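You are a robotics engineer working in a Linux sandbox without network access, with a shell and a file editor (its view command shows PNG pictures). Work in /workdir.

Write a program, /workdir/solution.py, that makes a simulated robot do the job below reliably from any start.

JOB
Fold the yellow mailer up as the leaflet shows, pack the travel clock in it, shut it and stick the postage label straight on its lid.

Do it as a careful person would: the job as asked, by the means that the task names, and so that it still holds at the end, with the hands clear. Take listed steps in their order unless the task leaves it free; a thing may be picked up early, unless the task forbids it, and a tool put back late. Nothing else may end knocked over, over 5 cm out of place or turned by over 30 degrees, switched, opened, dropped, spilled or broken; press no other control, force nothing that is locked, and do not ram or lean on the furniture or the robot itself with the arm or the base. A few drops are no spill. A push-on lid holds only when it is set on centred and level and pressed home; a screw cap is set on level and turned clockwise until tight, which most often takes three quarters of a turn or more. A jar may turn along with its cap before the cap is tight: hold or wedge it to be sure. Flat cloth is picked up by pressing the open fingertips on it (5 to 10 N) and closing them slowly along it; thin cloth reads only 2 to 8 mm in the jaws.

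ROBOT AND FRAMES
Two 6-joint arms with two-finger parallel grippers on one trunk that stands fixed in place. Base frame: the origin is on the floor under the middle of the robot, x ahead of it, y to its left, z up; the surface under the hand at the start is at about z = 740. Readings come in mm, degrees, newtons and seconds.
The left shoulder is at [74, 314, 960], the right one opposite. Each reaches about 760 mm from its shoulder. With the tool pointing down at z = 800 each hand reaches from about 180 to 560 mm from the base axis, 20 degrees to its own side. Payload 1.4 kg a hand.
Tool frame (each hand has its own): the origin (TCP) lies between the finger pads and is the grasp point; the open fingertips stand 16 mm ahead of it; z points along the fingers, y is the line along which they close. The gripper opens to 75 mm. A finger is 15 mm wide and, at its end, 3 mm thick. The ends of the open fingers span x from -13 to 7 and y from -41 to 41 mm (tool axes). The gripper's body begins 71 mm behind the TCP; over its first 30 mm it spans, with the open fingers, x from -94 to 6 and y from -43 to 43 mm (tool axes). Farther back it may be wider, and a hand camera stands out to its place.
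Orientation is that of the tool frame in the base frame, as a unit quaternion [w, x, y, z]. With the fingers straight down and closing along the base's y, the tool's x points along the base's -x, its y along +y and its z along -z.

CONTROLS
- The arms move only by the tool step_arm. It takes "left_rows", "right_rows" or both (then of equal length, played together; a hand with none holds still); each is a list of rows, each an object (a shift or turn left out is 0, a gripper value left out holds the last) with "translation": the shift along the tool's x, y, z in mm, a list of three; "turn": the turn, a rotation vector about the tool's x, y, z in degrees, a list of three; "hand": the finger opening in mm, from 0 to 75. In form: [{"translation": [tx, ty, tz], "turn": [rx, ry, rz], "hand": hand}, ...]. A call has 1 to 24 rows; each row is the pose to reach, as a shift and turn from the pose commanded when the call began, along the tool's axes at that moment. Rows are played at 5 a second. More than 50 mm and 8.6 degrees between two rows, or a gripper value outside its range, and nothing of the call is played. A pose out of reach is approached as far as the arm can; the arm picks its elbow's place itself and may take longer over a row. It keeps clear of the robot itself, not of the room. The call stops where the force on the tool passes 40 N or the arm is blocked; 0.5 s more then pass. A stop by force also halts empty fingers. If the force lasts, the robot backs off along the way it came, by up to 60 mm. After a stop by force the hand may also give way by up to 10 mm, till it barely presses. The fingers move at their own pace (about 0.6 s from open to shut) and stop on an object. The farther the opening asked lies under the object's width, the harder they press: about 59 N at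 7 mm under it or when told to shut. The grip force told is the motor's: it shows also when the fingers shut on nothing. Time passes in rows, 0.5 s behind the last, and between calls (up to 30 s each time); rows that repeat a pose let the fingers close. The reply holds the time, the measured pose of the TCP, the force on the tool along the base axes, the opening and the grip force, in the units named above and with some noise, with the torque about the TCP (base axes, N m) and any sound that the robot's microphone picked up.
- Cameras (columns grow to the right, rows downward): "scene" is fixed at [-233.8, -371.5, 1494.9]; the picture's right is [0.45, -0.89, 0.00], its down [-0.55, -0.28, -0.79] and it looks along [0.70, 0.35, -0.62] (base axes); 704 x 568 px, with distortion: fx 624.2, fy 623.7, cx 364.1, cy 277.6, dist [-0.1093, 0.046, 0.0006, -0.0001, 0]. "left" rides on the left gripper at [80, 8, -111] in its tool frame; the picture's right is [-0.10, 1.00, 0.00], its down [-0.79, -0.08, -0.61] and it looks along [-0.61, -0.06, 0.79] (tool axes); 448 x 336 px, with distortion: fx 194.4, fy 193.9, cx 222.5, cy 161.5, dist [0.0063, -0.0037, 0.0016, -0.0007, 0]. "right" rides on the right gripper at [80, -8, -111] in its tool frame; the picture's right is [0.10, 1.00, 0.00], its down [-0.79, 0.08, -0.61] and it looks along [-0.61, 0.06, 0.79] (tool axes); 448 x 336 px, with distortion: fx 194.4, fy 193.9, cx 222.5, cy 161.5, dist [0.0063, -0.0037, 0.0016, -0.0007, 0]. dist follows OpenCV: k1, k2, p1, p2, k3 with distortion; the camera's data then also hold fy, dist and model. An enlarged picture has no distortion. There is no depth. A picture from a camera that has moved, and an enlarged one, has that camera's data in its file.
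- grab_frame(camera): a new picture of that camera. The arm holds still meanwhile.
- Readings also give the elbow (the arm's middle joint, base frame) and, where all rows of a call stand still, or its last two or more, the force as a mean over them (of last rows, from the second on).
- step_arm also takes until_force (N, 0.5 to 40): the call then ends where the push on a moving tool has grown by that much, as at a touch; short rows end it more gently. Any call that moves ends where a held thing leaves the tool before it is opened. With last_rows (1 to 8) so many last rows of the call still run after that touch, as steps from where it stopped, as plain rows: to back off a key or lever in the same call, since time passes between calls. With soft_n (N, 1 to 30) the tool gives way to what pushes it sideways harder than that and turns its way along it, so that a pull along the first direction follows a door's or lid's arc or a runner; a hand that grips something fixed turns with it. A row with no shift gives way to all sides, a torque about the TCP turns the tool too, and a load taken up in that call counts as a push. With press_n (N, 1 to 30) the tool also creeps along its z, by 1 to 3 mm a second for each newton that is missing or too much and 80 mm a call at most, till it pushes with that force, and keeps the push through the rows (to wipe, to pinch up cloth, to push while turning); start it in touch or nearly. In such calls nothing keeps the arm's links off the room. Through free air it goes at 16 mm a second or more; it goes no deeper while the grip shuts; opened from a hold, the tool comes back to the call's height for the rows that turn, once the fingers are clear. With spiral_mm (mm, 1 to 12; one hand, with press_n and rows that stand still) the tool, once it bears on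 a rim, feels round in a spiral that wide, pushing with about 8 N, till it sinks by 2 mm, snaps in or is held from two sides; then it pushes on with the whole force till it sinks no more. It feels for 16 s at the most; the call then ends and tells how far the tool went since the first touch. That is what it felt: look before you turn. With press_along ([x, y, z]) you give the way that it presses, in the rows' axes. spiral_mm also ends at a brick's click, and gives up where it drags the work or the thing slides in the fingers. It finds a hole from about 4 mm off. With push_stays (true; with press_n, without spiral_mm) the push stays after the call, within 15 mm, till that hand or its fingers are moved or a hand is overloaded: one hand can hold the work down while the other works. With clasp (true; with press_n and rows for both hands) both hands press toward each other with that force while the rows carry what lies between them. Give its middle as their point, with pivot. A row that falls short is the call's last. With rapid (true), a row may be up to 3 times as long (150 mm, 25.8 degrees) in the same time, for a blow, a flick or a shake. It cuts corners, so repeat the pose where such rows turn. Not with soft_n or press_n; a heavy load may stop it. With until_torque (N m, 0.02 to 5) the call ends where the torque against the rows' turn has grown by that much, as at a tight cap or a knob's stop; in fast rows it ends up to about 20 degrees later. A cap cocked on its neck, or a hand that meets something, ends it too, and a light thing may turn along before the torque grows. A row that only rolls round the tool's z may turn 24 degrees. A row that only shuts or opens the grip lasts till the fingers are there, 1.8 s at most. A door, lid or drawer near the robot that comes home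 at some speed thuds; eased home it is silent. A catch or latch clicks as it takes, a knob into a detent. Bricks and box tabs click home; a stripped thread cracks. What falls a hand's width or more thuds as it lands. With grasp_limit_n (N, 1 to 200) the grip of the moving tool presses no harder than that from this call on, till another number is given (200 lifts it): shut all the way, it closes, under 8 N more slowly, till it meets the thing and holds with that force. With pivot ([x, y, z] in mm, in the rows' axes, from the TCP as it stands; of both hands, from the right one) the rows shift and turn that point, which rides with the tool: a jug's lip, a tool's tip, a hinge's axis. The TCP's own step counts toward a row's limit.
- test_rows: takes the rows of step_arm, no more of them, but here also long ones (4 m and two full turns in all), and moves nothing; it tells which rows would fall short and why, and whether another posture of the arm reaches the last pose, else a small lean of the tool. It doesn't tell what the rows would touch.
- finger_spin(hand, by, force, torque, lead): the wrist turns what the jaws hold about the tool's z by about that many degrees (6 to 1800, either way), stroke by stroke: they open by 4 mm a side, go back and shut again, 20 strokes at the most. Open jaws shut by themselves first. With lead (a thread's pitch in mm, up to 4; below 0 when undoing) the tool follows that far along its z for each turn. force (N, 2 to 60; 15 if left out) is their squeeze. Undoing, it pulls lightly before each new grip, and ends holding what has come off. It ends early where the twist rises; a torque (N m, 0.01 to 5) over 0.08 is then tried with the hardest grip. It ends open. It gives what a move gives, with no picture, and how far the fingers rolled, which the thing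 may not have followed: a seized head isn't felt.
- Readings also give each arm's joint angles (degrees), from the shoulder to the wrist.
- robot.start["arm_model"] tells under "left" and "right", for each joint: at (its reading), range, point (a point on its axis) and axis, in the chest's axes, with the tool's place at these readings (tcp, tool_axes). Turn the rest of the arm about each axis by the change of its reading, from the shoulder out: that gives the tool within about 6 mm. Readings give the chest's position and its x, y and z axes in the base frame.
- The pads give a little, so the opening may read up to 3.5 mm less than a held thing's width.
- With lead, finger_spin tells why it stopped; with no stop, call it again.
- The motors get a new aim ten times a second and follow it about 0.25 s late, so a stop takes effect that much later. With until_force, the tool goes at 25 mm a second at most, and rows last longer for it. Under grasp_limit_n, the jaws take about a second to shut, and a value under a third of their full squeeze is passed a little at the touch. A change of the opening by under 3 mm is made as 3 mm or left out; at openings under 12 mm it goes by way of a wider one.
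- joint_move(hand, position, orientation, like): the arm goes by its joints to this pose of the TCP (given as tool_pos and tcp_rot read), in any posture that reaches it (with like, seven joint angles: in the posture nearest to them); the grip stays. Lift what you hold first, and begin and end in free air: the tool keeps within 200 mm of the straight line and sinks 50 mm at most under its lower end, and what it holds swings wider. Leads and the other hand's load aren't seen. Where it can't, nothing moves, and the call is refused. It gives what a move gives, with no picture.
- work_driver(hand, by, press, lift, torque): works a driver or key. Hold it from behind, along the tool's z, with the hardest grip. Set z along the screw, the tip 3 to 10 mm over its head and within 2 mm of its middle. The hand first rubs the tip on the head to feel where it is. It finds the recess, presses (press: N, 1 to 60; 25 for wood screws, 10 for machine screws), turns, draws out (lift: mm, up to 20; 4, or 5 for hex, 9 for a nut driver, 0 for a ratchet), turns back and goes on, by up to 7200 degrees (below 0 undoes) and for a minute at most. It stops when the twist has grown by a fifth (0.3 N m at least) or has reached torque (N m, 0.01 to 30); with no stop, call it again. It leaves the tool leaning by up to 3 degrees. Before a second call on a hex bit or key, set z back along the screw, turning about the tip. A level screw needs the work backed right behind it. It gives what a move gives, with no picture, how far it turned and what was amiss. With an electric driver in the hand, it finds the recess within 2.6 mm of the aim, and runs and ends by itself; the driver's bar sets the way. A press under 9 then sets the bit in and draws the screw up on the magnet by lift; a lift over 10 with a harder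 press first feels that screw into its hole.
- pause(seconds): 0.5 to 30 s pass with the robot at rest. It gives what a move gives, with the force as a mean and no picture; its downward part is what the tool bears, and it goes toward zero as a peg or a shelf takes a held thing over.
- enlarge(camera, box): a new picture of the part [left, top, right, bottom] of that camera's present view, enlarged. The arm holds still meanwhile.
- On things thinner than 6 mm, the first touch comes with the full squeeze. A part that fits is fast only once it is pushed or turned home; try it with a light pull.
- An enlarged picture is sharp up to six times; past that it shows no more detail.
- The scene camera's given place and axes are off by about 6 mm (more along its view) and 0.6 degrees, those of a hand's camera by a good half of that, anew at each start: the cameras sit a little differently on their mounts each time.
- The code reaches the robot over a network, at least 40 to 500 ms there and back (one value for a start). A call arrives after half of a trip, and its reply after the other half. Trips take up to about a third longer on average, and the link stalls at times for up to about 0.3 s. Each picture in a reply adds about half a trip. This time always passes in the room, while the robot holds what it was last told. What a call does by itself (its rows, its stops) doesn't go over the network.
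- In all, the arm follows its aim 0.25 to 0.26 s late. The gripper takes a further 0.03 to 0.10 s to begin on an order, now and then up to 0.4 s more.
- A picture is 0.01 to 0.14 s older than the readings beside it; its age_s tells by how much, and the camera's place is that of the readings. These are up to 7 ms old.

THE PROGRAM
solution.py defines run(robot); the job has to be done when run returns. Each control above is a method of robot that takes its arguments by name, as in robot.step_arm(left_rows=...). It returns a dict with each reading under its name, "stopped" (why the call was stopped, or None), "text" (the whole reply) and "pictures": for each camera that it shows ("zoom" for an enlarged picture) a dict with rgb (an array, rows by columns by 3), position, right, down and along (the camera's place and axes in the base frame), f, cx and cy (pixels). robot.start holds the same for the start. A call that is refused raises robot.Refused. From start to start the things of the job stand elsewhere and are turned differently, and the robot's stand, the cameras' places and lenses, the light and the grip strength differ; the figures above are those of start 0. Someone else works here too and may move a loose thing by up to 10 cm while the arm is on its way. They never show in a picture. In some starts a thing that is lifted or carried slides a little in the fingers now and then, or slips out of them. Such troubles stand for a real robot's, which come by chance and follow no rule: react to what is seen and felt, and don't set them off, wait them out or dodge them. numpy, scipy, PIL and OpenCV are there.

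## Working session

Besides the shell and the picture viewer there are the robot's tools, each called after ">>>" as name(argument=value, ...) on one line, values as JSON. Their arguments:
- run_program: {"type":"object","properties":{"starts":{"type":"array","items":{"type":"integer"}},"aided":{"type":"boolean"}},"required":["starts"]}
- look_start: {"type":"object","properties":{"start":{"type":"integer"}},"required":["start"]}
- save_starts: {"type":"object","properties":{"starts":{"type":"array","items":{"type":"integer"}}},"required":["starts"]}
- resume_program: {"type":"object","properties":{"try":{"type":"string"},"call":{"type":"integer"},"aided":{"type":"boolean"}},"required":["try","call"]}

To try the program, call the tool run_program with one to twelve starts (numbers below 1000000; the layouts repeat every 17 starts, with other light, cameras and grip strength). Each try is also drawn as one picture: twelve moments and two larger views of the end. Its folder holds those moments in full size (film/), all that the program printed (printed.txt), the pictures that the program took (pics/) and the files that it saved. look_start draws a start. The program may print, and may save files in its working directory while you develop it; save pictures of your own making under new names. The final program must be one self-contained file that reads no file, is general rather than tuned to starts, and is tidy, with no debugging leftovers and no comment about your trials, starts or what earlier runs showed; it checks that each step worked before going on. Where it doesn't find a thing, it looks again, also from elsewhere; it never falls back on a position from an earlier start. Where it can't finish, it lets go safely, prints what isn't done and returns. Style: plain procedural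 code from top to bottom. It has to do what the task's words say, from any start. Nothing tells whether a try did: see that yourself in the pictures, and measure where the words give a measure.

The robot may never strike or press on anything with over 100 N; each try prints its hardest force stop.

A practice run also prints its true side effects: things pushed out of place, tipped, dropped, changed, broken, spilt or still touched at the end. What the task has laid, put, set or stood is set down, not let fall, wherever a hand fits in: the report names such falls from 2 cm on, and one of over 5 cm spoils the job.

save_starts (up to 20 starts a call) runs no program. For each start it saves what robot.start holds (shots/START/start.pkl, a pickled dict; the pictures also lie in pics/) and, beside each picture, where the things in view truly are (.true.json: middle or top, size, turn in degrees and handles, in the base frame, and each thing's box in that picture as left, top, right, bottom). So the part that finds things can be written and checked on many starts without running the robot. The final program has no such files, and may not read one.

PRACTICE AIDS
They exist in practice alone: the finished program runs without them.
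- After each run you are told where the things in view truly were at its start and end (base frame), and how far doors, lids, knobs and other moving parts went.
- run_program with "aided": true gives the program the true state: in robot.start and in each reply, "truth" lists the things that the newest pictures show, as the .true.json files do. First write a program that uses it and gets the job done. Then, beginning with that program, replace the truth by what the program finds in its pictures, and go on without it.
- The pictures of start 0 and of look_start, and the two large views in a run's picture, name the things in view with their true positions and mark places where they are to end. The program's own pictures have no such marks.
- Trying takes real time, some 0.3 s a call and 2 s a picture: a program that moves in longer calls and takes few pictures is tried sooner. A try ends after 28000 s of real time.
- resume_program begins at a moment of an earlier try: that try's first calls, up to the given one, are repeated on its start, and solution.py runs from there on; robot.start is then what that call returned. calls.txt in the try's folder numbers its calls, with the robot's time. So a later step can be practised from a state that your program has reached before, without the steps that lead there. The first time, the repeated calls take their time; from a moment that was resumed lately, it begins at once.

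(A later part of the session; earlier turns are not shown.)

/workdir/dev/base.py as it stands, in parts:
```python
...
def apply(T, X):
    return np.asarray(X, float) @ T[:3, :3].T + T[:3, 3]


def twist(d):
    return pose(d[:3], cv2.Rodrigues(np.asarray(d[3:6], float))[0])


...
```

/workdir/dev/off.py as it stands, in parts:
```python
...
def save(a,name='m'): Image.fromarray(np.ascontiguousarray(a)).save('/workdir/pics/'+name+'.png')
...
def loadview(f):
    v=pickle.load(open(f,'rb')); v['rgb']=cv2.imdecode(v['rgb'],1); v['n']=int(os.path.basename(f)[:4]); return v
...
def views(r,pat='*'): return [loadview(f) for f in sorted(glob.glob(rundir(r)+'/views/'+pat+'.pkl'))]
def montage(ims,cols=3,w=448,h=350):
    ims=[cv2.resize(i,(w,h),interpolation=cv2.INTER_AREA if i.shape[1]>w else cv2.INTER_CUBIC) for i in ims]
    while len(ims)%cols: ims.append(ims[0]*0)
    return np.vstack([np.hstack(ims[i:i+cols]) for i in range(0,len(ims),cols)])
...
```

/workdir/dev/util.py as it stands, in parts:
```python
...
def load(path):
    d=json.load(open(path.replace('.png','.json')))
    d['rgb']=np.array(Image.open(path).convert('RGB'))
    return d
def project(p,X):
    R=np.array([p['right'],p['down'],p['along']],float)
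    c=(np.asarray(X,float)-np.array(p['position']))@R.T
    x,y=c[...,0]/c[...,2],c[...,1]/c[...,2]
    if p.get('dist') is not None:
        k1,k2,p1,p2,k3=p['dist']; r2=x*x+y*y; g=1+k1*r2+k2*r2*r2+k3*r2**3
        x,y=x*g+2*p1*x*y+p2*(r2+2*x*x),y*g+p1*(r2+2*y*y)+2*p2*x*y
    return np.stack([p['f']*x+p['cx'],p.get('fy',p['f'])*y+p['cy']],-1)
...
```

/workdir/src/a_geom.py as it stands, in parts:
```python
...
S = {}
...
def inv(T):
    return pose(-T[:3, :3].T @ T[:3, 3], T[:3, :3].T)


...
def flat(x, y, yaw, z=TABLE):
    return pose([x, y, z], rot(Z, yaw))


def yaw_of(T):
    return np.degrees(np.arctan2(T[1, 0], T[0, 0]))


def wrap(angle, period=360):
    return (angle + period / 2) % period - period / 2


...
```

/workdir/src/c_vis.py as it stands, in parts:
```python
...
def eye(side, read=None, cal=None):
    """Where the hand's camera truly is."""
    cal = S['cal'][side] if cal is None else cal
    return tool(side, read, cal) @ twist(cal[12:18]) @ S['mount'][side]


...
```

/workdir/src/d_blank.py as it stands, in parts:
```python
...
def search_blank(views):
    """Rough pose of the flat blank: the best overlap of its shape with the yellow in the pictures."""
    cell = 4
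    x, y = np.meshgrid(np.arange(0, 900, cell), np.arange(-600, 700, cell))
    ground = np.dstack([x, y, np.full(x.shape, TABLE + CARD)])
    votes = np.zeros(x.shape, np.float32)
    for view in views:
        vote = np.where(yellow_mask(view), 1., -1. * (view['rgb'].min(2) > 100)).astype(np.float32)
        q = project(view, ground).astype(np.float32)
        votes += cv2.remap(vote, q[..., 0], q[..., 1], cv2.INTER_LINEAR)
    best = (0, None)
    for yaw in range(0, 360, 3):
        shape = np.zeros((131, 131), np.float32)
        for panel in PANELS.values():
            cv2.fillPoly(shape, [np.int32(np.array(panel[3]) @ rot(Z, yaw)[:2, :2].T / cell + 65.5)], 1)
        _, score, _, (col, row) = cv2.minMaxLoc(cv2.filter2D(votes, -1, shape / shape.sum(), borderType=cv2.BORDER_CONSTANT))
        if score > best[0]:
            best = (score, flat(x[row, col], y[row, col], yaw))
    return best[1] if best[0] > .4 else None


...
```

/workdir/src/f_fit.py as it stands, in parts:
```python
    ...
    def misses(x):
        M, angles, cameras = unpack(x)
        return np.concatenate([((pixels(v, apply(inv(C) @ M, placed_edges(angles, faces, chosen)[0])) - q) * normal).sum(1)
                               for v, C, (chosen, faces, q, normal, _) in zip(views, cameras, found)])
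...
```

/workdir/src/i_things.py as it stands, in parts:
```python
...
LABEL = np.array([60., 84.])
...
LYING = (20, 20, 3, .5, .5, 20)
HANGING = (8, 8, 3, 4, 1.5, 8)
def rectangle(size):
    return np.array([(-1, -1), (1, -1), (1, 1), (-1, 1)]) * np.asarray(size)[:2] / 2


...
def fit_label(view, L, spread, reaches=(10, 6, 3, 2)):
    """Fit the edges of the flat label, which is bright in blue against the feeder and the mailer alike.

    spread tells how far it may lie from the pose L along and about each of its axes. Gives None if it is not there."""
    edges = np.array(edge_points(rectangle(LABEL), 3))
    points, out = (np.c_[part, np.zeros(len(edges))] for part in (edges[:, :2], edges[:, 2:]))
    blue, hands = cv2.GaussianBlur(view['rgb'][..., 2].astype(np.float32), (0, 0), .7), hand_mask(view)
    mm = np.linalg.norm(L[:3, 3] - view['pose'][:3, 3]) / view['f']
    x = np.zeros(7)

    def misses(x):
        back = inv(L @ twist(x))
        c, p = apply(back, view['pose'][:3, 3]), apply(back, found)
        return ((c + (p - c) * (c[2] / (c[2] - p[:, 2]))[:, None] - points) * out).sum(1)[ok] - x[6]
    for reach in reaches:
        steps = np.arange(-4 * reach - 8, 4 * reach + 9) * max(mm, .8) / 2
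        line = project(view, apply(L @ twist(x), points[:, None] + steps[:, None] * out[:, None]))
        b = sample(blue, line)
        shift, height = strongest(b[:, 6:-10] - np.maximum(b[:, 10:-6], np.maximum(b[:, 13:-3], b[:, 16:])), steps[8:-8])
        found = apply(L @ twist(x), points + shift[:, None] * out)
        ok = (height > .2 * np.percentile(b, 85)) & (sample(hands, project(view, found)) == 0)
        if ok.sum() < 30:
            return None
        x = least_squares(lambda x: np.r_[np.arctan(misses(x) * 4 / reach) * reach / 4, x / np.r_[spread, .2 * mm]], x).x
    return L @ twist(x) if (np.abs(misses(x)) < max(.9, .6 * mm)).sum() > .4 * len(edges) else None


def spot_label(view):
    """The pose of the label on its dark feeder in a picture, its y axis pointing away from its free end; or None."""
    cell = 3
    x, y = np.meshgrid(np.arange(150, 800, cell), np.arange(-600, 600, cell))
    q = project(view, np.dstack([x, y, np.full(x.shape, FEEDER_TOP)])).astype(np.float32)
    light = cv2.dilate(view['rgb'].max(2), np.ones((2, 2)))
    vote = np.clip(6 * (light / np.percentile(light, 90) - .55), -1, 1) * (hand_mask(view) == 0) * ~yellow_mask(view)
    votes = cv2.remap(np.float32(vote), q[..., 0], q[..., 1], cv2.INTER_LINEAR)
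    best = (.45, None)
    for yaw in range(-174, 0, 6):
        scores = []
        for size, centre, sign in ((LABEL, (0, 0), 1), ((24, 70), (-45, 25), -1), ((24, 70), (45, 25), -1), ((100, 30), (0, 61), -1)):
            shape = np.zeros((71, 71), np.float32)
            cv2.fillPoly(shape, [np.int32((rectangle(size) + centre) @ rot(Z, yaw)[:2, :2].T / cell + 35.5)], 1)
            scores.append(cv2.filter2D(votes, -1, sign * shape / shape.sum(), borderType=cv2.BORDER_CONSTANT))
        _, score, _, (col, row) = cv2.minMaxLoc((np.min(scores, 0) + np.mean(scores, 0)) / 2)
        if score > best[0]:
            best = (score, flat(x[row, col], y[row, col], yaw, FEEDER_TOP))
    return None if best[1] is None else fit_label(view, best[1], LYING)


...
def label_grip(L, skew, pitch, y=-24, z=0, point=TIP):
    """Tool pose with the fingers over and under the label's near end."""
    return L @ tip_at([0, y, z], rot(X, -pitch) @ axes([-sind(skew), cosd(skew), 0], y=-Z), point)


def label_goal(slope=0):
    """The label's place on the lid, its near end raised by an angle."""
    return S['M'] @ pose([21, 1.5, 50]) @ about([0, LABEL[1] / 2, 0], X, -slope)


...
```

```bash
cd /workdir && sed -n 120,190p dev/devtools.py; cat show; sed -n 1,80p src/c_vis.py
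```

```text
        begin(spy)
        S['scene0'] = robot.start['pictures']['scene']


def zoom(side, p, size=40):
    v = dict(S['robot'].start['pictures'][side])
    v['pose'] = camera_pose(v) if side == 'scene' else tool(side) @ twist(S['cal'][side][12:18]) @ S['mount'][side]
    c = apply(S['M'], p); q = project(v, c); w = max(size * v['f'] / np.linalg.norm(c - v['pose'][:3, 3]), 20)
    H, W = v['rgb'].shape[:2]
    w = min(w, W / 2 - 1)
    q = np.clip(q, [w, .75 * w], [W - w, H - .75 * w])
    return look(side, [q[0] - w, q[1] - .75 * w, q[0] + w, q[1] + .75 * w])


TRUE = {'front': 'front wall', 'back': 'back wall', 'lid': 'lid', 'tuck': 'tuck flap'}
for _s in ('left', 'right'):
    for _n, _k in (('outer wall', 'outer'), ('wall top', 'top'), ('inner wall', 'inner'), ('front ear',) * 2, ('back ear',) * 2, ('lid wing', 'wing')):
        TRUE[_s + ' ' + _k] = _s + ' ' + _n


def fitted(score, stray, D):
    T = DEV.get('seen', {}); last = DEV.setdefault('fit', {}); out = []
    for n, a in S['angles'].items():
        t = T.get('yellow mailer ' + TRUE[n], {}).get('now')
        if abs(a - last.get(n, 0)) > 4 or t is not None and abs(t - a) > 6 and n not in S['locked']:
            last[n] = a; out.append('%s=%.0f/%s' % (SHORT[TRUE[n]], a, '' if t is None else round(t)))
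    note('  fit %.2f s%.3f d(%.0f %.0f %.1f)' % (score, stray, *D[:2, 3], yaw_of(D)), *out)


def felt(side):
    q = joints(side)
    T, p, a = chain(side, q)
    goal = T @ inv(read_pose(side)) @ S['cmd'][side]
    c = q.copy()
    for _ in range(5):
        U, p2, a2 = chain(side, c)
        c += np.linalg.lstsq(np.c_[np.radians(np.cross(a2, U[:3, 3] - p2)), a2].T, np.r_[goal[:3, 3] - U[:3, 3], rotvec(goal[:3, :3] @ U[:3, :3].T)], rcond=1e-3)[0]
    behind = c - q - S['lag'][side][1] * weight_torque(side, q) - S['lag'][side][2] - S['lag'][side][0] * S['way'][side]
    give = np.degrees(np.cross(a, apply(T, TIP) - p) / 1000 / STIFFNESS[:, None])
    return S['M'][:3, :3].T @ np.linalg.lstsq(give, behind, rcond=None)[0]


def cloud(gap):
    key = ('cloud', round(gap))
    if key not in DEV:
        out = []
        for part in hand_parts(gap):
            c = part.reshape(2, 2, 2, 3)
            n = [2 + int(np.linalg.norm(np.diff(c, axis=k), axis=3).max() / 9) for k in range(3)]
            w = [np.c_[1 - np.linspace(0, 1, k), np.linspace(0, 1, k)] for k in n]
            g = np.einsum('ia,jb,kc,abcd->ijkd', *w, c)
            m = np.ones(n, bool); m[1:-1, 1:-1, 1:-1] = False
            out.append(g[m])
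        DEV[key] = np.concatenate(out)
    return DEV[key]


def warn(key, value):
    w = DEV.setdefault('warn', {})
    w[key] = min(w.get(key, 1e9), value)


def warnings():
    return ' '.join('!%s=%.0f' % kv for kv in DEV.pop('warn', {}).items())


def slab_gap(U, p, c):
    f = lambda C: np.hypot(np.maximum(C[:, 0] - 130, 0), np.maximum(C[:, 2] - 850, 0)) - 30
    return min((f(apply(U, c)) + 10 * (c[:, 0] > 60)).min(), f(p[3:5]).min() - 44, p[3, 0] - 147)


#!/usr/bin/env python3
import sys; sys.path.insert(0,'/workdir/dev')
from off import *
a=sys.argv[1:]+[None]*5
V=views(a[0],'*'+(a[1] or '').replace('all',''))
if a[2]: 
    lo,hi=map(int,a[2].split('-')); V=[v for v in V if lo<=v['n']<=hi]
cols=int(a[3] or 3); w=int(a[4] or 448)
ims=[]
for v in V:
    im=cv2.resize(v['rgb'],(w,w*3//4),interpolation=cv2.INTER_AREA if v['rgb'].shape[1]>w else cv2.INTER_CUBIC)
    if v['name']!='scene': im=im[::-1,::-1].copy()
    cv2.putText(im,'%d %s'%(v['n'],v['name']),(3,14),0,.5,(255,0,0),1); ims.append(im)
save(montage(ims,cols,w,w*3//4))
# ---------------------------------------------------------------- cameras

def camera_pose(picture):
    R = np.array([picture['right'], picture['down'], picture['along']], float).T
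    return pose(picture['position'], Rotation.from_matrix(R).as_matrix())


def pixels(view, c):
    """Pixels of points given in the camera's frame."""
    depth = np.maximum(c[..., 2], 1)
    x, y = np.clip(c[..., 0] / depth, -1.7, 1.7), np.clip(c[..., 1] / depth, -1.7, 1.7)
    if view.get('dist') is not None:
        k1, k2, p1, p2, k3 = view['dist']
        r2 = np.minimum(x * x + y * y, 2.5)
        g = 1 + k1 * r2 + k2 * r2 ** 2 + k3 * r2 ** 3
        x, y = x * g + 2 * p1 * x * y + p2 * (r2 + 2 * x * x), y * g + p1 * (r2 + 2 * y * y) + 2 * p2 * x * y
    return np.stack([view['f'] * x + view['cx'], view.get('fy', view['f']) * y + view['cy']], -1)


def project(view, points):
    return pixels(view, apply(inv(view['pose']), points))


def rays(view, points):
    """Directions through pixels, in the camera's frame."""
    K = np.array([[view['f'], 0, view['cx']], [0, view.get('fy', view['f']), view['cy']], [0, 0, 1.]])
    dist = np.array(view['dist'], float) if view.get('dist') is not None else None
    q = cv2.undistortPoints(np.asarray(points, float).reshape(-1, 1, 2), K, dist)[:, 0]
    return np.c_[q, np.ones(len(q))]


def on_level(view, points, z):
    """Where the rays through pixels meet the level z."""
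    d = rays(view, points) @ view['pose'][:3, :3].T
    return view['pose'][:3, 3] + d * ((z - view['pose'][2, 3]) / d[:, 2])[:, None]


def eye(side, read=None, cal=None):
    """Where the hand's camera truly is."""
    cal = S['cal'][side] if cal is None else cal
    return tool(side, read, cal) @ twist(cal[12:18]) @ S['mount'][side]


def look(side, box=None):
    """A new picture of a hand's camera, or of a part of its view, with the camera's calibrated pose."""
    if box is None:
        view = dict(S['robot'].grab_frame(camera=side)['pictures'][side])
    else:
        view = dict(S['robot'].enlarge(camera=side, box=[int(v) for v in box])['pictures']['zoom'])
    view.update(name=side, pose=eye(side), read=reading(side), tools={hand: (tool(hand), opening(hand)) for hand in SIDES})
    keep(view)
    return view


def sample(image, q):
    return map_coordinates(image, [q[..., 1], q[..., 0]], order=1, mode='nearest')
```

```bash
cd /workdir && cat dev/off.py; python3 - <<'E'
import sys; sys.path.insert(0,'/workdir/dev')
from off import *
import off
V=[v for v in views('096_start40','*right') if v['n']==34]
v=V[0]
L=spot_label(v)
print(L[:3,3],yaw_of(L), [(t['name'],t['centre'],t['yaw']) for n,t in v['truth'].items() if 'label' in n])
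im=cv2.resize(v['rgb'],None,fx=2,fy=2,interpolation=cv2.INTER_CUBIC)
for T,c in ((L,(255,0,0)),(flat(366,-165,-124,815),(0,255,0))):
    cv2.polylines(im,[np.int32(project(v,apply(T,np.c_[rectangle(LABEL),np.zeros(4)]))*2)],True,c,1)
save(im[::-1,::-1].copy())
E
```

```text
import glob,pickle,types,os,sys,time
for _f in sorted(glob.glob('/workdir/src/[a-y]_*.py')): exec(compile(open(_f).read(),_f,'exec'))
from PIL import Image
np.set_printoptions(suppress=True,precision=2,linewidth=200)
note=print
def keep(v): pass
def heard(): pass
def save(a,name='m'): Image.fromarray(np.ascontiguousarray(a)).save('/workdir/pics/'+name+'.png')
def start(s):
    st=pickle.load(open('/workdir/shots/%d/start.pkl'%(s%17),'rb')); begin(types.SimpleNamespace(start=st)); return st
def loadview(f):
    v=pickle.load(open(f,'rb')); v['rgb']=cv2.imdecode(v['rgb'],1); v['n']=int(os.path.basename(f)[:4]); return v
def rundir(r):
    if r in ('-',None): return sorted(glob.glob('/workdir/runs/*'))[-1]
    a=str(r).split('_'); return sorted(glob.glob('/workdir/runs/%03d_*%s'%(int(a[0]),'start'+a[1] if len(a)>1 else '')) or glob.glob('/workdir/runs/%03d_*start%s_*'%(int(a[0]),a[1])))[0]
def views(r,pat='*'): return [loadview(f) for f in sorted(glob.glob(rundir(r)+'/views/'+pat+'.pkl'))]
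def montage(ims,cols=3,w=448,h=350):
    ims=[cv2.resize(i,(w,h),interpolation=cv2.INTER_AREA if i.shape[1]>w else cv2.INTER_CUBIC) for i in ims]
    while len(ims)%cols: ims.append(ims[0]*0)
    return np.vstack([np.hstack(ims[i:i+cols]) for i in range(0,len(ims),cols)])
def fitted(score,stray,D): print('  fit %.2f s%.3f'%(score,stray),D[:2,3].round(),{sh(n):round(a) for n,a in S['angles'].items() if a and n not in S['locked']})
def overlay(v,M=None,angles=None,k=2):
    M=S['M'] if M is None else M; angles=S['angles'] if angles is None else angles
    if 'tint' not in v: prepare(v)
    im=cv2.resize(v['rgb'],None,fx=k,fy=k,interpolation=cv2.INTER_CUBIC)
    c,f,q,n,o=shown_edges(v,M,angles)
    for p,b in zip(q,o): cv2.circle(im,tuple(np.int32((p+.5)*k)),1,(255,0,0) if b else (0,0,255),-1)
    cs=cv2.findContours(v['hands'],cv2.RETR_LIST,cv2.CHAIN_APPROX_SIMPLE)[0]
    cv2.polylines(im,[c*k for c in cs],True,(0,200,0),1)
    return im if v['name']=='scene' else im[::-1,::-1].copy()
TRUE = {'front': 'front wall', 'back': 'back wall', 'lid': 'lid', 'tuck': 'tuck flap'}
for _s in ('left', 'right'):
    for _n, _k in (('outer wall', 'outer'), ('wall top', 'top'), ('inner wall', 'inner'), ('front ear',) * 2, ('back ear',) * 2, ('lid wing', 'wing')):
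        TRUE[_s + ' ' + _k] = _s + ' ' + _n
def tr(v): return {n:v['truth']['yellow mailer '+t]['now'] for n,t in TRUE.items() if 'yellow mailer '+t in v['truth']}
def sh(n): return ''.join(w[0] for w in n.split()) if ' ' in n else n[0].upper()Traceback (most recent call last):
  File "<stdin>", line 4, in <module>
  File "/workdir/dev/off.py", line 16, in views
    def views(r,pat='*'): return [loadview(f) for f in sorted(glob.glob(rundir(r)+'/views/'+pat+'.pkl'))]
                                                                        ~~~~~~^^^
  File "/workdir/dev/off.py", line 15, in rundir
    a=str(r).split('_'); return sorted(glob.glob('/workdir/runs/%03d_*%s'%(int(a[0]),'start'+a[1] if len(a)>1 else '')) or glob.glob('/workdir/runs/%03d_*start%s_*'%(int(a[0]),a[1])))[0]
                                ~~~~~~~~~~~~~~~~~~~~~~~~~~~~~~~~~~~~~~~~~~~~~~~~~~~~~~~~~~~~~~~~~~~~~~~~~~~~~~~~~~~~~~~~~~~~~~~~~~~~~~~~~~~~~~~~~~~~~~~~~~~~~~~~~~~~~~~~~~~~~~~~~~~~~~~^^^
IndexError: list index out of range
```

View /workdir/pics/m.png

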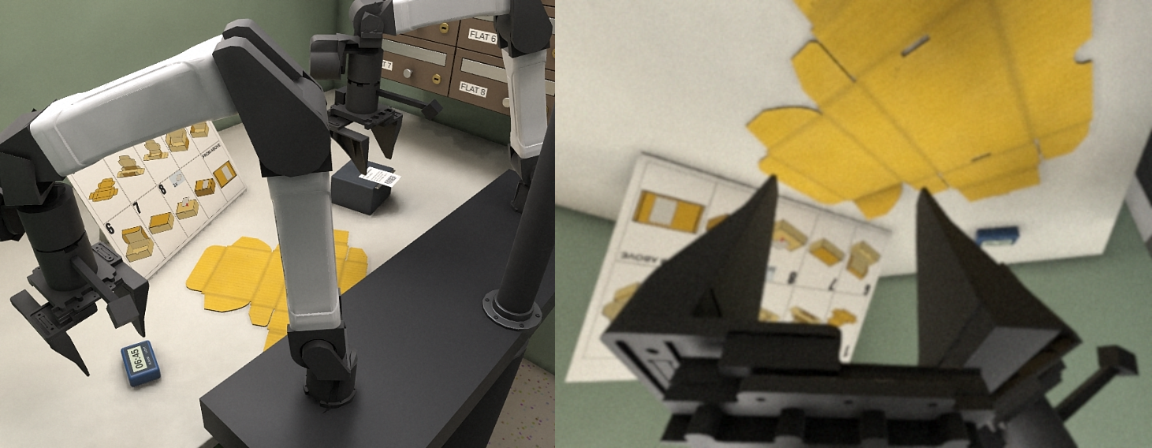

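```bash
cd /workdir && python3 - <<'E'
import sys; sys.path.insert(0,'/workdir/dev')
from off import *
import off
V=[v for v in views('96_40','0034*')]
v=V[0]
L=spot_label(v)
print(L[:3,3],yaw_of(L), [(t['name'],t['centre'],t['yaw']) for n,t in v['truth'].items() if 'label' in n])
im=cv2.resize(v['rgb'],None,fx=2,fy=2,interpolation=cv2.INTER_CUBIC)
for T,c in ((L,(255,0,0)),(flat(366,-165,-124,815),(0,255,0))):
    cv2.polylines(im,[np.int32(project(v,apply(T,np.c_[rectangle(LABEL),np.zeros(4)]))*2)],True,c,1)
save(im[::-1,::-1].copy())
E
```

```text
[ 390.79 -187.21  816.1 ] -124.91891221517871 [('postage label', [366.0, -165.0, 815.0], -124.0), ('label feeder', [400.0, -188.0, 777.0], -124.0)]
```

View /workdir/pics/m.png

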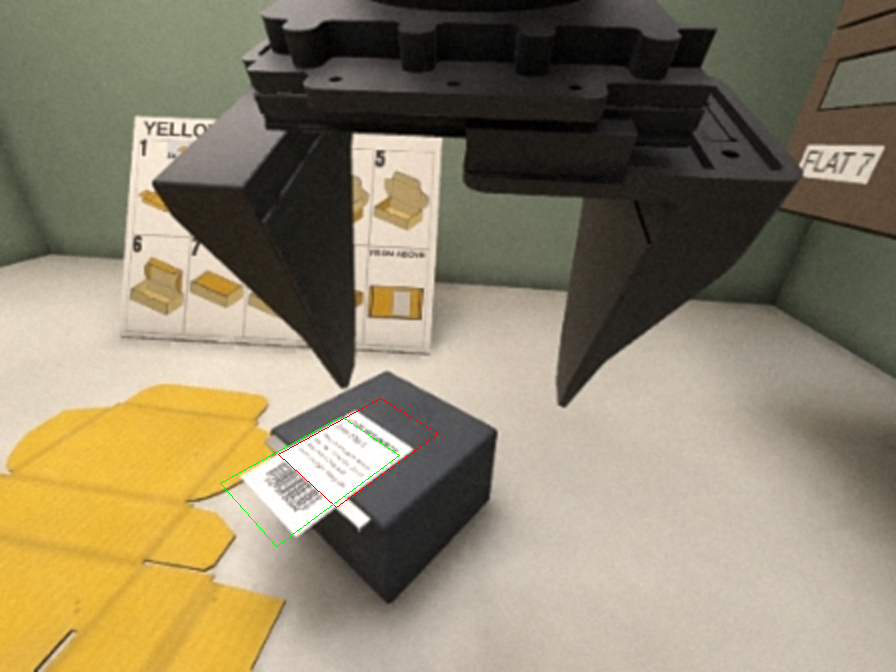

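```bash
cd /workdir && nproc; cat > dev/lab_collect.py <<'E'
import sys,re; sys.path.insert(0,'/workdir/dev')
from off import *
out=[]
for d in sorted(glob.glob('/workdir/runs/0[789]*_start*')):
    if not os.path.exists(d+'/notes.txt') or int(os.path.basename(d)[:3])<79: continue
    N=open(d+'/notes.txt').read()
    st=[(m[1],int(m[2])) for m in re.finditer(r'^== (\w+)\D*(\d+)',N,re.M)]
    fs=sorted(glob.glob(d+'/views/*.pkl'))
    n=lambda f:int(os.path.basename(f)[:4])
    for i,(name,c) in enumerate(st):
        if name=='calibrate' and i==0:
            out+=[('first',f) for f in fs if c<n(f)<=c+2 and 'right' in f]
        if name=='take_label':
            g=[f for f in fs if st[i-1][1]<n(f)<=c]
            r=[f for f in g if 'right' in f]
            out+=[('seek',f) for f in r[:-2]]+[('near',f) for f in r[-2:-1]]+[('close',f) for f in r[-1:]]+[('hang',f) for f in g if 'left' in f]
        if name=='lay_label':
            out+=[('lid',f) for f in fs if n(f)>c]
pickle.dump(out,open('/tmp/lab.pkl','wb'))
import collections; print(collections.Counter(k for k,f in out))
E
python3 dev/lab_collect.py; cat > dev/lab_test.py <<'E'
import sys,re; sys.path.insert(0,'/workdir/dev')
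from off import *
from multiprocessing import Pool
def one(a):
    k,f=a; v=loadview(f); t=v['truth'].get('postage label')
    if t is None: return k,f,'unseen'
    T=flat(*t['centre'][:2],t['yaw'],t['centre'][2])
    if k in ('first','seek','near'): L=spot_label(v)
    elif k=='close': L=fit_label(v,T,(5,5,5,1,1,3))
    elif k=='lid': S['M']=v['M']; L=fit_label(v,label_goal(),LYING)
    else:
        for turn in (0,-16,16):
            L=fit_label(v,v['tools']['right'][0]@inv(label_grip(np.eye(4),-10+turn,-6,-27)),HANGING,(16,10,6,3,2))
            if L is not None: break
    if L is None: return k,f,None
    return k,f,np.r_[(inv(T)@L)[:3,3],wrap(yaw_of(L)-t['yaw'])]
if __name__=='__main__':
    A=pickle.load(open('/tmp/lab.pkl','rb'))
    R=Pool(4).map(one,A)
    for kind in ('first','seek','near','close','hang','lid'):
        r=[x for x in R if x[0]==kind]; e=np.array([x[2] for x in r if isinstance(x[2],np.ndarray)])
        print(kind,len(r),'none',sum(x[2] is None for x in r),'mean',e.mean(0),'sd',e.std(0),'max',np.abs(e).max(0))
        for x in r:
            if x[2] is None or isinstance(x[2],np.ndarray) and np.abs(x[2]).max()>(11 if kind in('first','seek') else 7): print('    ',x[1][14:].replace('/views',''),x[2])
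    pickle.dump(R,open('/tmp/lab_%s.pkl'%(sys.argv[1:] or ['r'])[0],'wb'))
E
OMP_NUM_THREADS=1 python3 dev/lab_test.py old
```

```text
2
Counter({'lid': 70, 'seek': 65, 'first': 42, 'near': 38, 'close': 38, 'hang': 38})multiprocessing.pool.RemoteTraceback: 
"""
Traceback (most recent call last):
  File "/workdir/dev/lab_test.py", line 9, in one
    elif k=='close': L=fit_label(v,T,(5,5,5,1,1,3))
                       ~~~~~~~~~^^^^^^^^^^^^^^^^^^^
  File "/workdir/src/i_things.py", line 51, in fit_label
    blue, hands = cv2.GaussianBlur(view['rgb'][..., 2].astype(np.float32), (0, 0), .7), hand_mask(view)
                                                                                        ~~~~~~~~~^^^^^^
  File "/workdir/src/f_fit.py", line 43, in hand_mask
    for side, (T, gap) in view['tools'].items():
              ^^^^^^^^
ValueError: too many values to unpack (expected 2)
"""

The above exception was the direct cause of the following exception:

Traceback (most recent call last):
  File "/workdir/dev/lab_test.py", line 19, in <module>
    R=Pool(4).map(one,A)
ValueError: too many values to unpack (expected 2)
```

```bash
cd /workdir && sed -i "s/^    if t is None: return k,f,'unseen'/    v['tools']={s:x[:2] for s,x in v['tools'].items()}\n    if t is None: return k,f,'unseen'/; s/Pool(4)/Pool(2)/" dev/lab_test.py; time OMP_NUM_THREADS=1 python3 dev/lab_test.py old
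```

```text
first 42 none 17 mean [ 7.31 -2.78  2.51 -0.15] sd [ 8.28 11.96  1.77  0.87] max [23.07 32.97  5.93  2.02]
     079_start0/0032_right.pkl [ -8.41 -13.7   -0.37   0.67]
     079_start1/0033_right.pkl None
     079_start10/0031_right.pkl [ 20.29 -12.69   0.93  -1.27]
     079_start7/0031_right.pkl [-1.12 16.31  4.85  1.36]
     079_start9/0031_right.pkl None
     082_start1/0033_right.pkl None
     082_start2/0031_right.pkl None
     082_start3/0033_right.pkl [ 12.48 -21.15   2.48  -0.7 ]
     082_start4/0031_right.pkl None
     082_start6/0033_right.pkl None
     084_start14/0031_right.pkl [13.27 -2.37  3.22 -1.51]
     084_start16/0032_right.pkl None
     084_start8/0031_right.pkl [ 22.25 -10.49   4.46  -2.02]
     087_start21/0031_right.pkl None
     087_start26/0031_right.pkl None
     087_start27/0031_right.pkl [ 23.07 -17.21   0.42  -0.34]
     087_start29/0031_right.pkl [13.5  11.64  2.07  0.01]
     088_start18/0032_right.pkl None
     088_start19/0031_right.pkl None
     088_start20/0032_right.pkl [ 12.06 -16.61   0.72  -1.39]
     088_start34/0032_right.pkl [ -5.97 -12.83  -1.12   0.54]
     088_start46/0031_right.pkl [13.38  5.13  2.72 -0.48]
     093_start25/0031_right.pkl [14.8  -5.69  2.52 -1.14]
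     093_start33/0031_right.pkl None
     093_start38/0032_right.pkl None
     093_start43/0031_right.pkl None
     093_start44/0031_right.pkl None
     096_start40/0034_right.pkl [ 4.55 32.97  1.1  -0.92]
     096_start43/0031_right.pkl None
     096_start60/0031_right.pkl None
seek 65 none 31 mean [-0.46 -5.56  2.45  2.82] sd [ 5.68  8.23  1.13 15.32] max [13.69 24.89  5.14 90.76]
     079_start9/0448_right.pkl None
     079_start9/0450_right.pkl None
     082_start1/0527_right.pkl None
     082_start1/0529_right.pkl [12.57 -9.84  0.53 -0.72]
     082_start2/0428_right.pkl None
     082_start2/0430_right.pkl None
     082_start2/0432_right.pkl None
     082_start6/0504_right.pkl None
     084_start14/0443_right.pkl [ -1.12 -14.27   1.61  -0.47]
     084_start15/0476_right.pkl [  1.14 -12.4    3.36  -0.42]
     087_start21/0445_right.pkl None
     087_start21/0447_right.pkl None
     087_start21/0449_right.pkl [  1.52 -12.34   1.7    0.11]
     087_start26/0441_right.pkl None
     087_start26/0443_right.pkl None
     087_start26/0445_right.pkl None
     087_start27/0466_right.pkl [  1.83 -11.01   3.32  -0.3 ]
     088_start18/0443_right.pkl None
     088_start18/0445_right.pkl [ 13.69 -11.5    2.71  -0.75]
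     088_start19/0441_right.pkl None
     088_start19/0443_right.pkl None
     088_start19/0445_right.pkl None
     088_start19/0447_right.pkl None
     088_start19/0449_right.pkl [-12.65  24.89   0.06  90.76]
     093_start33/0446_right.pkl None
     093_start38/0461_right.pkl None
     093_start38/0463_right.pkl None
     093_start38/0465_right.pkl None
     093_start38/0467_right.pkl [  0.43 -11.14   1.05   0.47]
     093_start43/0524_right.pkl None
     093_start43/0526_right.pkl None
     093_start43/0528_right.pkl None
     093_start43/0530_right.pkl [ -6.44 -12.07   2.91   1.33]
     093_start44/0510_right.pkl None
     093_start44/0512_right.pkl None
     093_start44/0514_right.pkl None
     093_start44/0516_right.pkl None
     093_start44/0518_right.pkl [ -2.24 -11.97   4.52  -0.41]
     096_start43/0459_right.pkl None
     096_start43/0461_right.pkl None
     096_start43/0463_right.pkl None
     096_start43/0465_right.pkl [ -7.1  -13.07   2.18   1.61]
near 38 none 1 mean [-0.05 -4.56  2.01  0.19] sd [4.96 6.47 0.79 0.6 ] max [15.05 11.42  4.04  1.29]
     079_start10/0516_right.pkl [  1.88 -10.46   1.56   0.35]
     079_start7/0435_right.pkl [ 0.46 -7.13  1.7  -0.27]
     079_start9/0452_right.pkl None
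     081_start0/0446_right.pkl [-0.17  9.24  3.1   0.51]
     082_start1/0531_right.pkl [13.16 -7.52  0.48 -0.93]
     084_start14/0445_right.pkl [ -1.1  -11.29   1.69  -0.37]
     084_start15/0478_right.pkl [  0.56 -11.42   2.22  -0.2 ]
     084_start16/0452_right.pkl [ -5.54 -10.85   2.21  -0.21]
     084_start8/0455_right.pkl [ 5.89 -8.99  2.65 -0.62]
     087_start17/0497_right.pkl [-0.31  9.43  1.4   0.51]
     087_start21/0451_right.pkl [-0.72 -9.35  1.08  0.2 ]
     087_start27/0468_right.pkl [-1.63 -9.9   2.48 -0.34]
     088_start18/0447_right.pkl [15.05 -7.55  2.8  -0.99]
     088_start19/0451_right.pkl [-3.49  7.56  1.8   0.56]
     088_start22/0583_right.pkl [-2.83 -7.21  1.73  0.26]
     088_start34/0440_right.pkl [-0.11  7.9   1.5   0.55]
     093_start25/0462_right.pkl [ 6.03 -8.73  2.4  -0.59]
     093_start30/0498_right.pkl [ 4.21 -9.82  2.62  0.77]
     093_start33/0450_right.pkl [ -4.21 -10.57   2.51  -0.33]
     093_start38/0469_right.pkl [ 1.39 -8.88  0.32  0.2 ]
     093_start43/0532_right.pkl [-7.3  -9.61  1.78  1.14]
     093_start44/0520_right.pkl [-0.83 -9.95  4.04 -0.59]
     096_start30/0469_right.pkl [ 4.1  -8.33  3.21  0.55]
     096_start43/0467_right.pkl [-6.78 -9.03  1.71  1.29]
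     096_start47/0495_right.pkl [ 4.44 -7.81  1.64  0.7 ]
close 38 none 0 mean [-0.24 -4.38  0.35  0.14] sd [5.1  6.18 1.09 0.64] max [14.5  12.41  2.83  1.49]
     079_start10/0518_right.pkl [-0.74 -9.08  0.61  0.13]
     079_start9/0454_right.pkl [-7.71 -6.66  0.87  1.49]
     081_start0/0448_right.pkl [-0.12  8.51  0.27  0.61]
     082_start1/0533_right.pkl [12.98 -7.39  1.39 -1.04]
     084_start14/0447_right.pkl [ -1.91 -10.34   0.23  -0.81]
     084_start15/0480_right.pkl [  1.99 -12.41  -0.64  -0.62]
     084_start16/0454_right.pkl [ -6.48 -10.68  -1.09  -0.26]
     084_start8/0457_right.pkl [ 4.83 -8.79  1.53 -0.36]
     087_start17/0499_right.pkl [-0.27  9.37  0.1   0.72]
     087_start21/0453_right.pkl [ 1.55 -9.34  1.16 -0.34]
     087_start27/0470_right.pkl [-0.08 -9.76  0.03 -0.72]
     088_start18/0449_right.pkl [14.5  -7.45  2.09 -1.13]
     088_start34/0442_right.pkl [-0.83  8.31  0.35  0.73]
     093_start25/0464_right.pkl [ 6.29 -7.79  1.98 -0.69]
     093_start30/0500_right.pkl [ 5.16 -9.51  0.29  0.4 ]
     093_start33/0452_right.pkl [-6.25 -9.75 -0.62 -0.14]
     093_start38/0471_right.pkl [ 0.37 -8.66 -1.97 -0.18]
     093_start43/0534_right.pkl [ -6.77 -10.19   0.34   1.  ]
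     093_start44/0522_right.pkl [-0.39 -9.5   0.84 -0.56]
     096_start30/0471_right.pkl [ 4.92 -8.5   0.67  0.6 ]
     096_start43/0469_right.pkl [-6.28 -8.33  0.56  1.06]
     096_start47/0497_right.pkl [ 5.06 -7.07 -0.36  0.47]
hang 38 none 1 mean [-3.1  -4.5   2.29  0.63] sd [3.76 6.5  0.85 0.74] max [ 8.78 12.26  3.84  1.95]
     079_start10/0523_left.pkl [-2.38 -8.39  3.19  0.01]
     079_start7/0442_left.pkl None
     079_start9/0459_left.pkl [ -7.98 -12.26   2.56   0.99]
     081_start0/0454_left.pkl [-5.22  8.12  1.41  0.74]
     082_start1/0539_left.pkl [ 1.68 -7.26  2.47 -1.27]
     082_start2/0444_left.pkl [-7.72  2.45  2.88  1.41]
     082_start5/0492_left.pkl [-4.26 -9.81  2.28  1.04]
     084_start11/0443_left.pkl [0.13 9.61 1.78 0.22]
     084_start13/0500_left.pkl [ 3.39 -7.67  1.06  0.48]
     084_start14/0453_left.pkl [ -0.43 -10.65   3.7    0.44]
     084_start15/0486_left.pkl [ 0.56 -8.13  3.35 -0.82]
     084_start16/0460_left.pkl [-3.94 -9.35  1.58  0.82]
     084_start8/0463_left.pkl [-0.43 -8.51  2.11  0.33]
     087_start17/0505_left.pkl [-6.21 10.51  1.68  1.1 ]
     087_start21/0459_left.pkl [-4.33 -7.2   3.84  0.99]
     087_start26/0457_left.pkl [-7.84 -8.69  1.02  1.69]
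     087_start27/0476_left.pkl [-2.67 -8.34  2.05 -0.48]
     088_start19/0459_left.pkl [-8.35  3.2   3.57  1.6 ]
     088_start22/0591_left.pkl [ -4.71 -10.26   2.7    0.55]
     088_start34/0448_left.pkl [-5.46 10.88  2.06  0.93]
     093_start25/0470_left.pkl [-0.48 -7.22  1.61 -0.06]
     093_start33/0458_left.pkl [-4.54 -9.46  2.25  0.54]
     093_start43/0540_left.pkl [ -8.13 -11.97   2.04   1.62]
     093_start44/0528_left.pkl [-1.09 -9.09  0.85  0.53]
     096_start30/0477_left.pkl [ 3.4  -7.19  1.07  0.04]
     096_start43/0475_left.pkl [ -8.78 -11.67   1.86   1.95]
lid 70 none 0 mean [-1.96 -7.15  3.83  0.21] sd [5.64 6.23 1.06 2.22] max [13.62 14.77  6.15  4.17]
     081_start0/0470_left.pkl [-9.17  5.28  3.12 -2.31]
     082_start1/0555_left.pkl [ 0.84 -9.35  3.42 -3.2 ]
     082_start1/0556_right.pkl [ 7.42 -7.87  1.99  0.72]
     082_start2/0460_left.pkl [-10.61  -0.41   3.72  -1.48]
     082_start3/0451_left.pkl [-9.63 -8.03  3.8  -2.03]
     082_start3/0452_right.pkl [ 0.76 -9.15  5.98  2.28]
     082_start5/0508_left.pkl [ -9.52 -12.29   4.16  -2.68]
     082_start5/0509_right.pkl [ -0.55 -10.97   2.63   2.68]
     082_start6/0533_right.pkl [7.91 3.68 3.01 1.52]
     084_start13/0516_left.pkl [-1.84 -8.99  2.51 -0.06]
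     084_start13/0517_right.pkl [ 5.31 -8.75  2.17  1.52]
     084_start14/0469_left.pkl [ -3.19 -13.18   3.71  -3.25]
     084_start14/0470_right.pkl [  3.76 -11.29   2.49   1.56]
     084_start15/0502_left.pkl [ -4.59 -12.06   4.27  -3.34]
     084_start15/0503_right.pkl [  3.4  -11.71   3.66   1.39]
     084_start16/0476_left.pkl [ -7.89 -13.43   4.6   -2.6 ]
     084_start16/0477_right.pkl [  1.67 -14.21   4.93   2.13]
     084_start8/0479_left.pkl [ -4.57 -12.76   4.92  -2.74]
     084_start8/0480_right.pkl [  5.08 -11.31   3.31   2.28]
     087_start17/0521_left.pkl [-11.51   4.89   6.05  -2.19]
     087_start17/0522_right.pkl [-0.31  7.17  3.71  2.58]
     087_start21/0475_left.pkl [ -7.5  -11.21   5.54  -1.08]
     087_start21/0476_right.pkl [ 3.21 -8.84  2.81  2.36]
     087_start26/0473_left.pkl [-13.62 -13.12   6.15  -0.88]
     087_start26/0474_right.pkl [ -1.87 -12.49   3.54   2.64]
     087_start27/0492_left.pkl [ -6.18 -12.2    3.6   -1.64]
     087_start27/0493_right.pkl [ 0.42 -9.73  5.07  0.62]
     087_start29/0515_left.pkl [-11.11  -6.32   4.05  -1.01]
     088_start18/0471_left.pkl [ 0.01 -9.71  3.62 -3.81]
     088_start18/0472_right.pkl [ 8.4  -9.48  4.01  0.68]
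     088_start19/0475_left.pkl [-9.4   0.49  3.58 -1.4 ]
     088_start20/0463_left.pkl [-8.18 -7.8   1.98 -0.36]
     088_start22/0607_left.pkl [ -7.01 -12.28   3.42  -1.59]
     088_start22/0608_right.pkl [ -0.46 -11.49   3.34   3.11]
     088_start34/0464_left.pkl [-8.64  6.1   4.61 -2.72]
     088_start34/0465_right.pkl [1.29 7.63 3.02 2.24]
     088_start46/0462_left.pkl [-9.9  -6.17  4.49 -1.12]
     093_start25/0486_left.pkl [ -4.   -11.63   4.96  -1.71]
     093_start25/0487_right.pkl [  5.4  -11.12   3.36   2.4 ]
     093_start30/0522_left.pkl [ 1.57 -8.91  1.72 -0.92]
     093_start30/0523_right.pkl [  7.21 -10.19   2.66   1.67]
     093_start33/0474_left.pkl [ -8.32 -14.41   4.7   -2.07]
     093_start33/0475_right.pkl [  2.63 -13.68   5.69   3.1 ]
     093_start38/0493_left.pkl [-7.37 -9.07  4.93 -1.14]
     093_start38/0494_right.pkl [ 1.43 -7.66  3.55  2.  ]
     093_start43/0556_left.pkl [-10.68 -14.36   4.07  -1.3 ]
     093_start43/0557_right.pkl [ -1.95 -14.77   4.19   4.17]
     093_start44/0544_left.pkl [ -5.62 -11.31   2.77  -0.51]
     093_start44/0545_right.pkl [  1.47 -11.58   4.35   1.35]
     096_start30/0493_left.pkl [ 0.19 -9.14  2.39 -1.85]
     096_start30/0494_right.pkl [  7.35 -10.84   4.54   3.26]
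     096_start43/0491_left.pkl [-10.81 -14.51   2.55  -0.92]
     096_start43/0492_right.pkl [ -2.75 -14.4    3.84   3.63]
     096_start47/0519_left.pkl [-1.27 -9.5   3.39 -1.73]
     096_start47/0520_right.pkl [ 6.71 -9.39  3.46  2.34]
real	1m11.425s
user	2m19.586s
sys	0m0.763s
```

```bash
cd /workdir && python3 - <<'E'
import sys; sys.path.insert(0,'/workdir/dev')
from off import *
R=pickle.load(open('/tmp/lab_old.pkl','rb'))
ims=[]
for k,f,e in R:
    if e is None and k in ('first','seek','near') and any(s in f for s in ('088_start19','093_start44','093_start38','096_start43','082_start6','093_start33','088_start18')):
        v=loadview(f); im=v['rgb'][::-1,::-1].copy(); cv2.putText(im,f[14:].replace('/views','')[:-10],(3,20),0,.7,(255,0,0),2); ims.append(im)
print(len(ims)); save(montage(ims,5,300,225))
E
```

```text
24
```

View /workdir/pics/m.png

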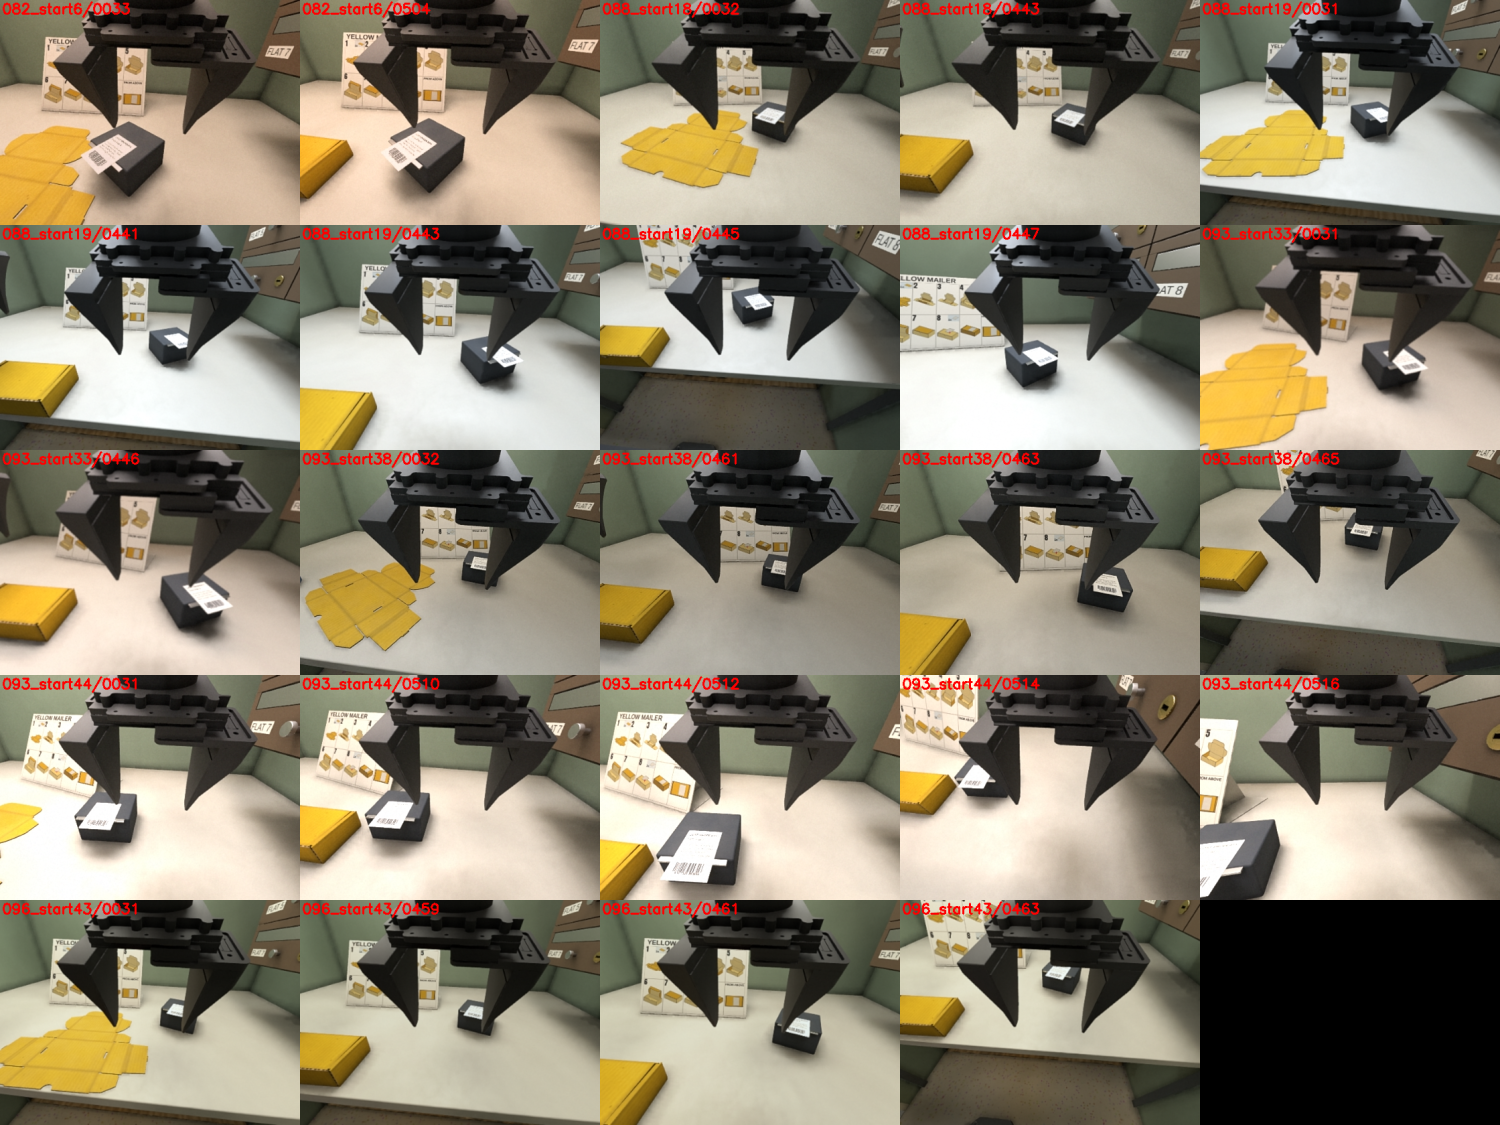

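```bash
cd /workdir && sed -n 36,52p src/f_fit.py; grep -n "def strongest" -A12 src/*.py | cut -d- -f3-; grep -n "def yellow_mask" -A10 src/*.py | cut -d- -f3-; cat > dev/lab_diag.py <<'E'
import sys; sys.path.insert(0,'/workdir/dev')
from off import *
import off
R=pickle.load(open('/tmp/lab_%s.pkl'%sys.argv[1],'rb'))
src=open('/workdir/src/i_things.py').read()
src=src.replace("    return None if best[1] is None else fit_label","    global BEST; BEST=best\n    return None if best[1] is None else fit_label").replace("best = (.45, None)","best = (0, None)")
src=src.replace("    return L @ twist(x) if (np.abs","    global DBG; DBG=(L@twist(x),found[ok],np.abs(misses(x)) < max(.9, .6 * mm),len(edges))\n    return L @ twist(x) if (np.abs")
exec(src,vars(off))
ims=[]
for k,f,e in R:
    if k in ('first','seek','near') and any(s in f.replace('/views','') for s in sys.argv[2:]):
        v=loadview(f); v['tools']={s:x[:2] for s,x in v['tools'].items()}; off.DBG=None
        L=off.spot_label(v); t=v['truth']['postage label']
        q=project(v,np.array(t['centre'])); w=int(90*v['f']/np.linalg.norm(t['centre']-v['pose'][:3,3])); K=150/w
        A=np.array([[K,0,150-K*q[0]],[0,K,150-K*q[1]]]); im=cv2.warpAffine(v['rgb'],A,(300,300),flags=cv2.INTER_CUBIC)
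        P=lambda p:np.int32((project(v,p)-q)*K+150)
        rect=np.c_[rectangle(LABEL),np.zeros(4)]
        if off.BEST[1] is not None: cv2.polylines(im,[P(apply(off.BEST[1],rect))],True,(0,120,255),1)
        txt='%.2f'%off.BEST[0]
        if off.DBG:
            cv2.polylines(im,[P(apply(off.DBG[0],rect))],True,(255,0,0),1)
            for p,g in zip(P(off.DBG[1]),off.DBG[2]): cv2.circle(im,tuple(p),2,(0,200,0) if g else (255,0,255),-1)
            txt+=' %d/%d'%(off.DBG[2].sum(),off.DBG[3])
        im=im[::-1,::-1].copy(); cv2.putText(im,f[14:].replace('/views','').replace('start','')[:-10]+' '+txt,(3,20),0,.6,(255,0,0) if L is None else (0,130,0),2); ims.append(im)
save(montage(ims,5,300,300))
E
python3 dev/lab_diag.py old 082_start6/0033 082_start6/0504 088_start18/0443 088_start19/0445 088_start19/0447 088_start19/0449 093_start33/0446 093_start38/0463 093_start38/0465 093_start44/0031 093_start44/0510 093_start44/0512 096_start43/0463 096_start40/0034 079_start9/0452
```

```text
    if (c[:, 2] > 5).any():
        cv2.fillConvexPoly(mask, cv2.convexHull(np.int32(np.round(pixels(view, c)))), 1)


def hand_mask(view):
    """Where the two hands are in a picture."""
    mask = np.zeros(view['rgb'].shape[:2], np.uint8)
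    for side, (T, gap) in view['tools'].items():
        for k, part in enumerate(hand_parts(gap)):
            if side != view['name'] or k not in (1, 2):
                fill_convex(mask, view, apply(T, part))
    return cv2.dilate(mask, np.ones((7, 7), np.uint8))


def prepare(view):
    rgb = cv2.GaussianBlur(view['rgb'].astype(np.float32), (0, 0), .6)
    light = rgb[..., :2].mean(2) + 10
src/d_blank.py:97:def strongest(profile, steps):
    """Place and height of each profile's peak."""
    k, i = np.clip(profile.argmax(1), 1, profile.shape[1] - 2), np.arange(len(profile))
    bend = np.minimum(profile[i, k - 1] - 2 * profile[i, k] + profile[i, k + 1], -1e-6)
    return steps[k] + (steps[1] - steps[0]) * np.clip(.5 * (profile[i, k - 1] - profile[i, k + 1]) / bend, -1, 1), profile[i, k]


def fit_blank(view, M):
    """Fit the flat blank's rim in one picture. Gives its pose in the camera's frame and that pose's weights."""
    rgb = view['rgb'].astype(np.float32)
    tint = cv2.GaussianBlur(rgb[..., :2].mean(2) - rgb[..., 2], (0, 0), .6)
    mask = yellow_mask(view)
    if mask.sum() < 1000:
src/d_blank.py:71:def yellow_mask(view):
    hsv = cv2.cvtColor(cv2.GaussianBlur(view['rgb'], (0, 0), .8), cv2.COLOR_RGB2HSV)
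    return (hsv[..., 0] > 14) & (hsv[..., 0] < 34) & (hsv[..., 1] > 130) & (hsv[..., 2] > 60)


def search_blank(views):
    """Rough pose of the flat blank: the best overlap of its shape with the yellow in the pictures."""
    cell = 4
    x, y = np.meshgrid(np.arange(0, 900, cell), np.arange(-600, 700, cell))
    ground = np.dstack([x, y, np.full(x.shape, TABLE + CARD)])
    votes = np.zeros(x.shape, np.float32)
```

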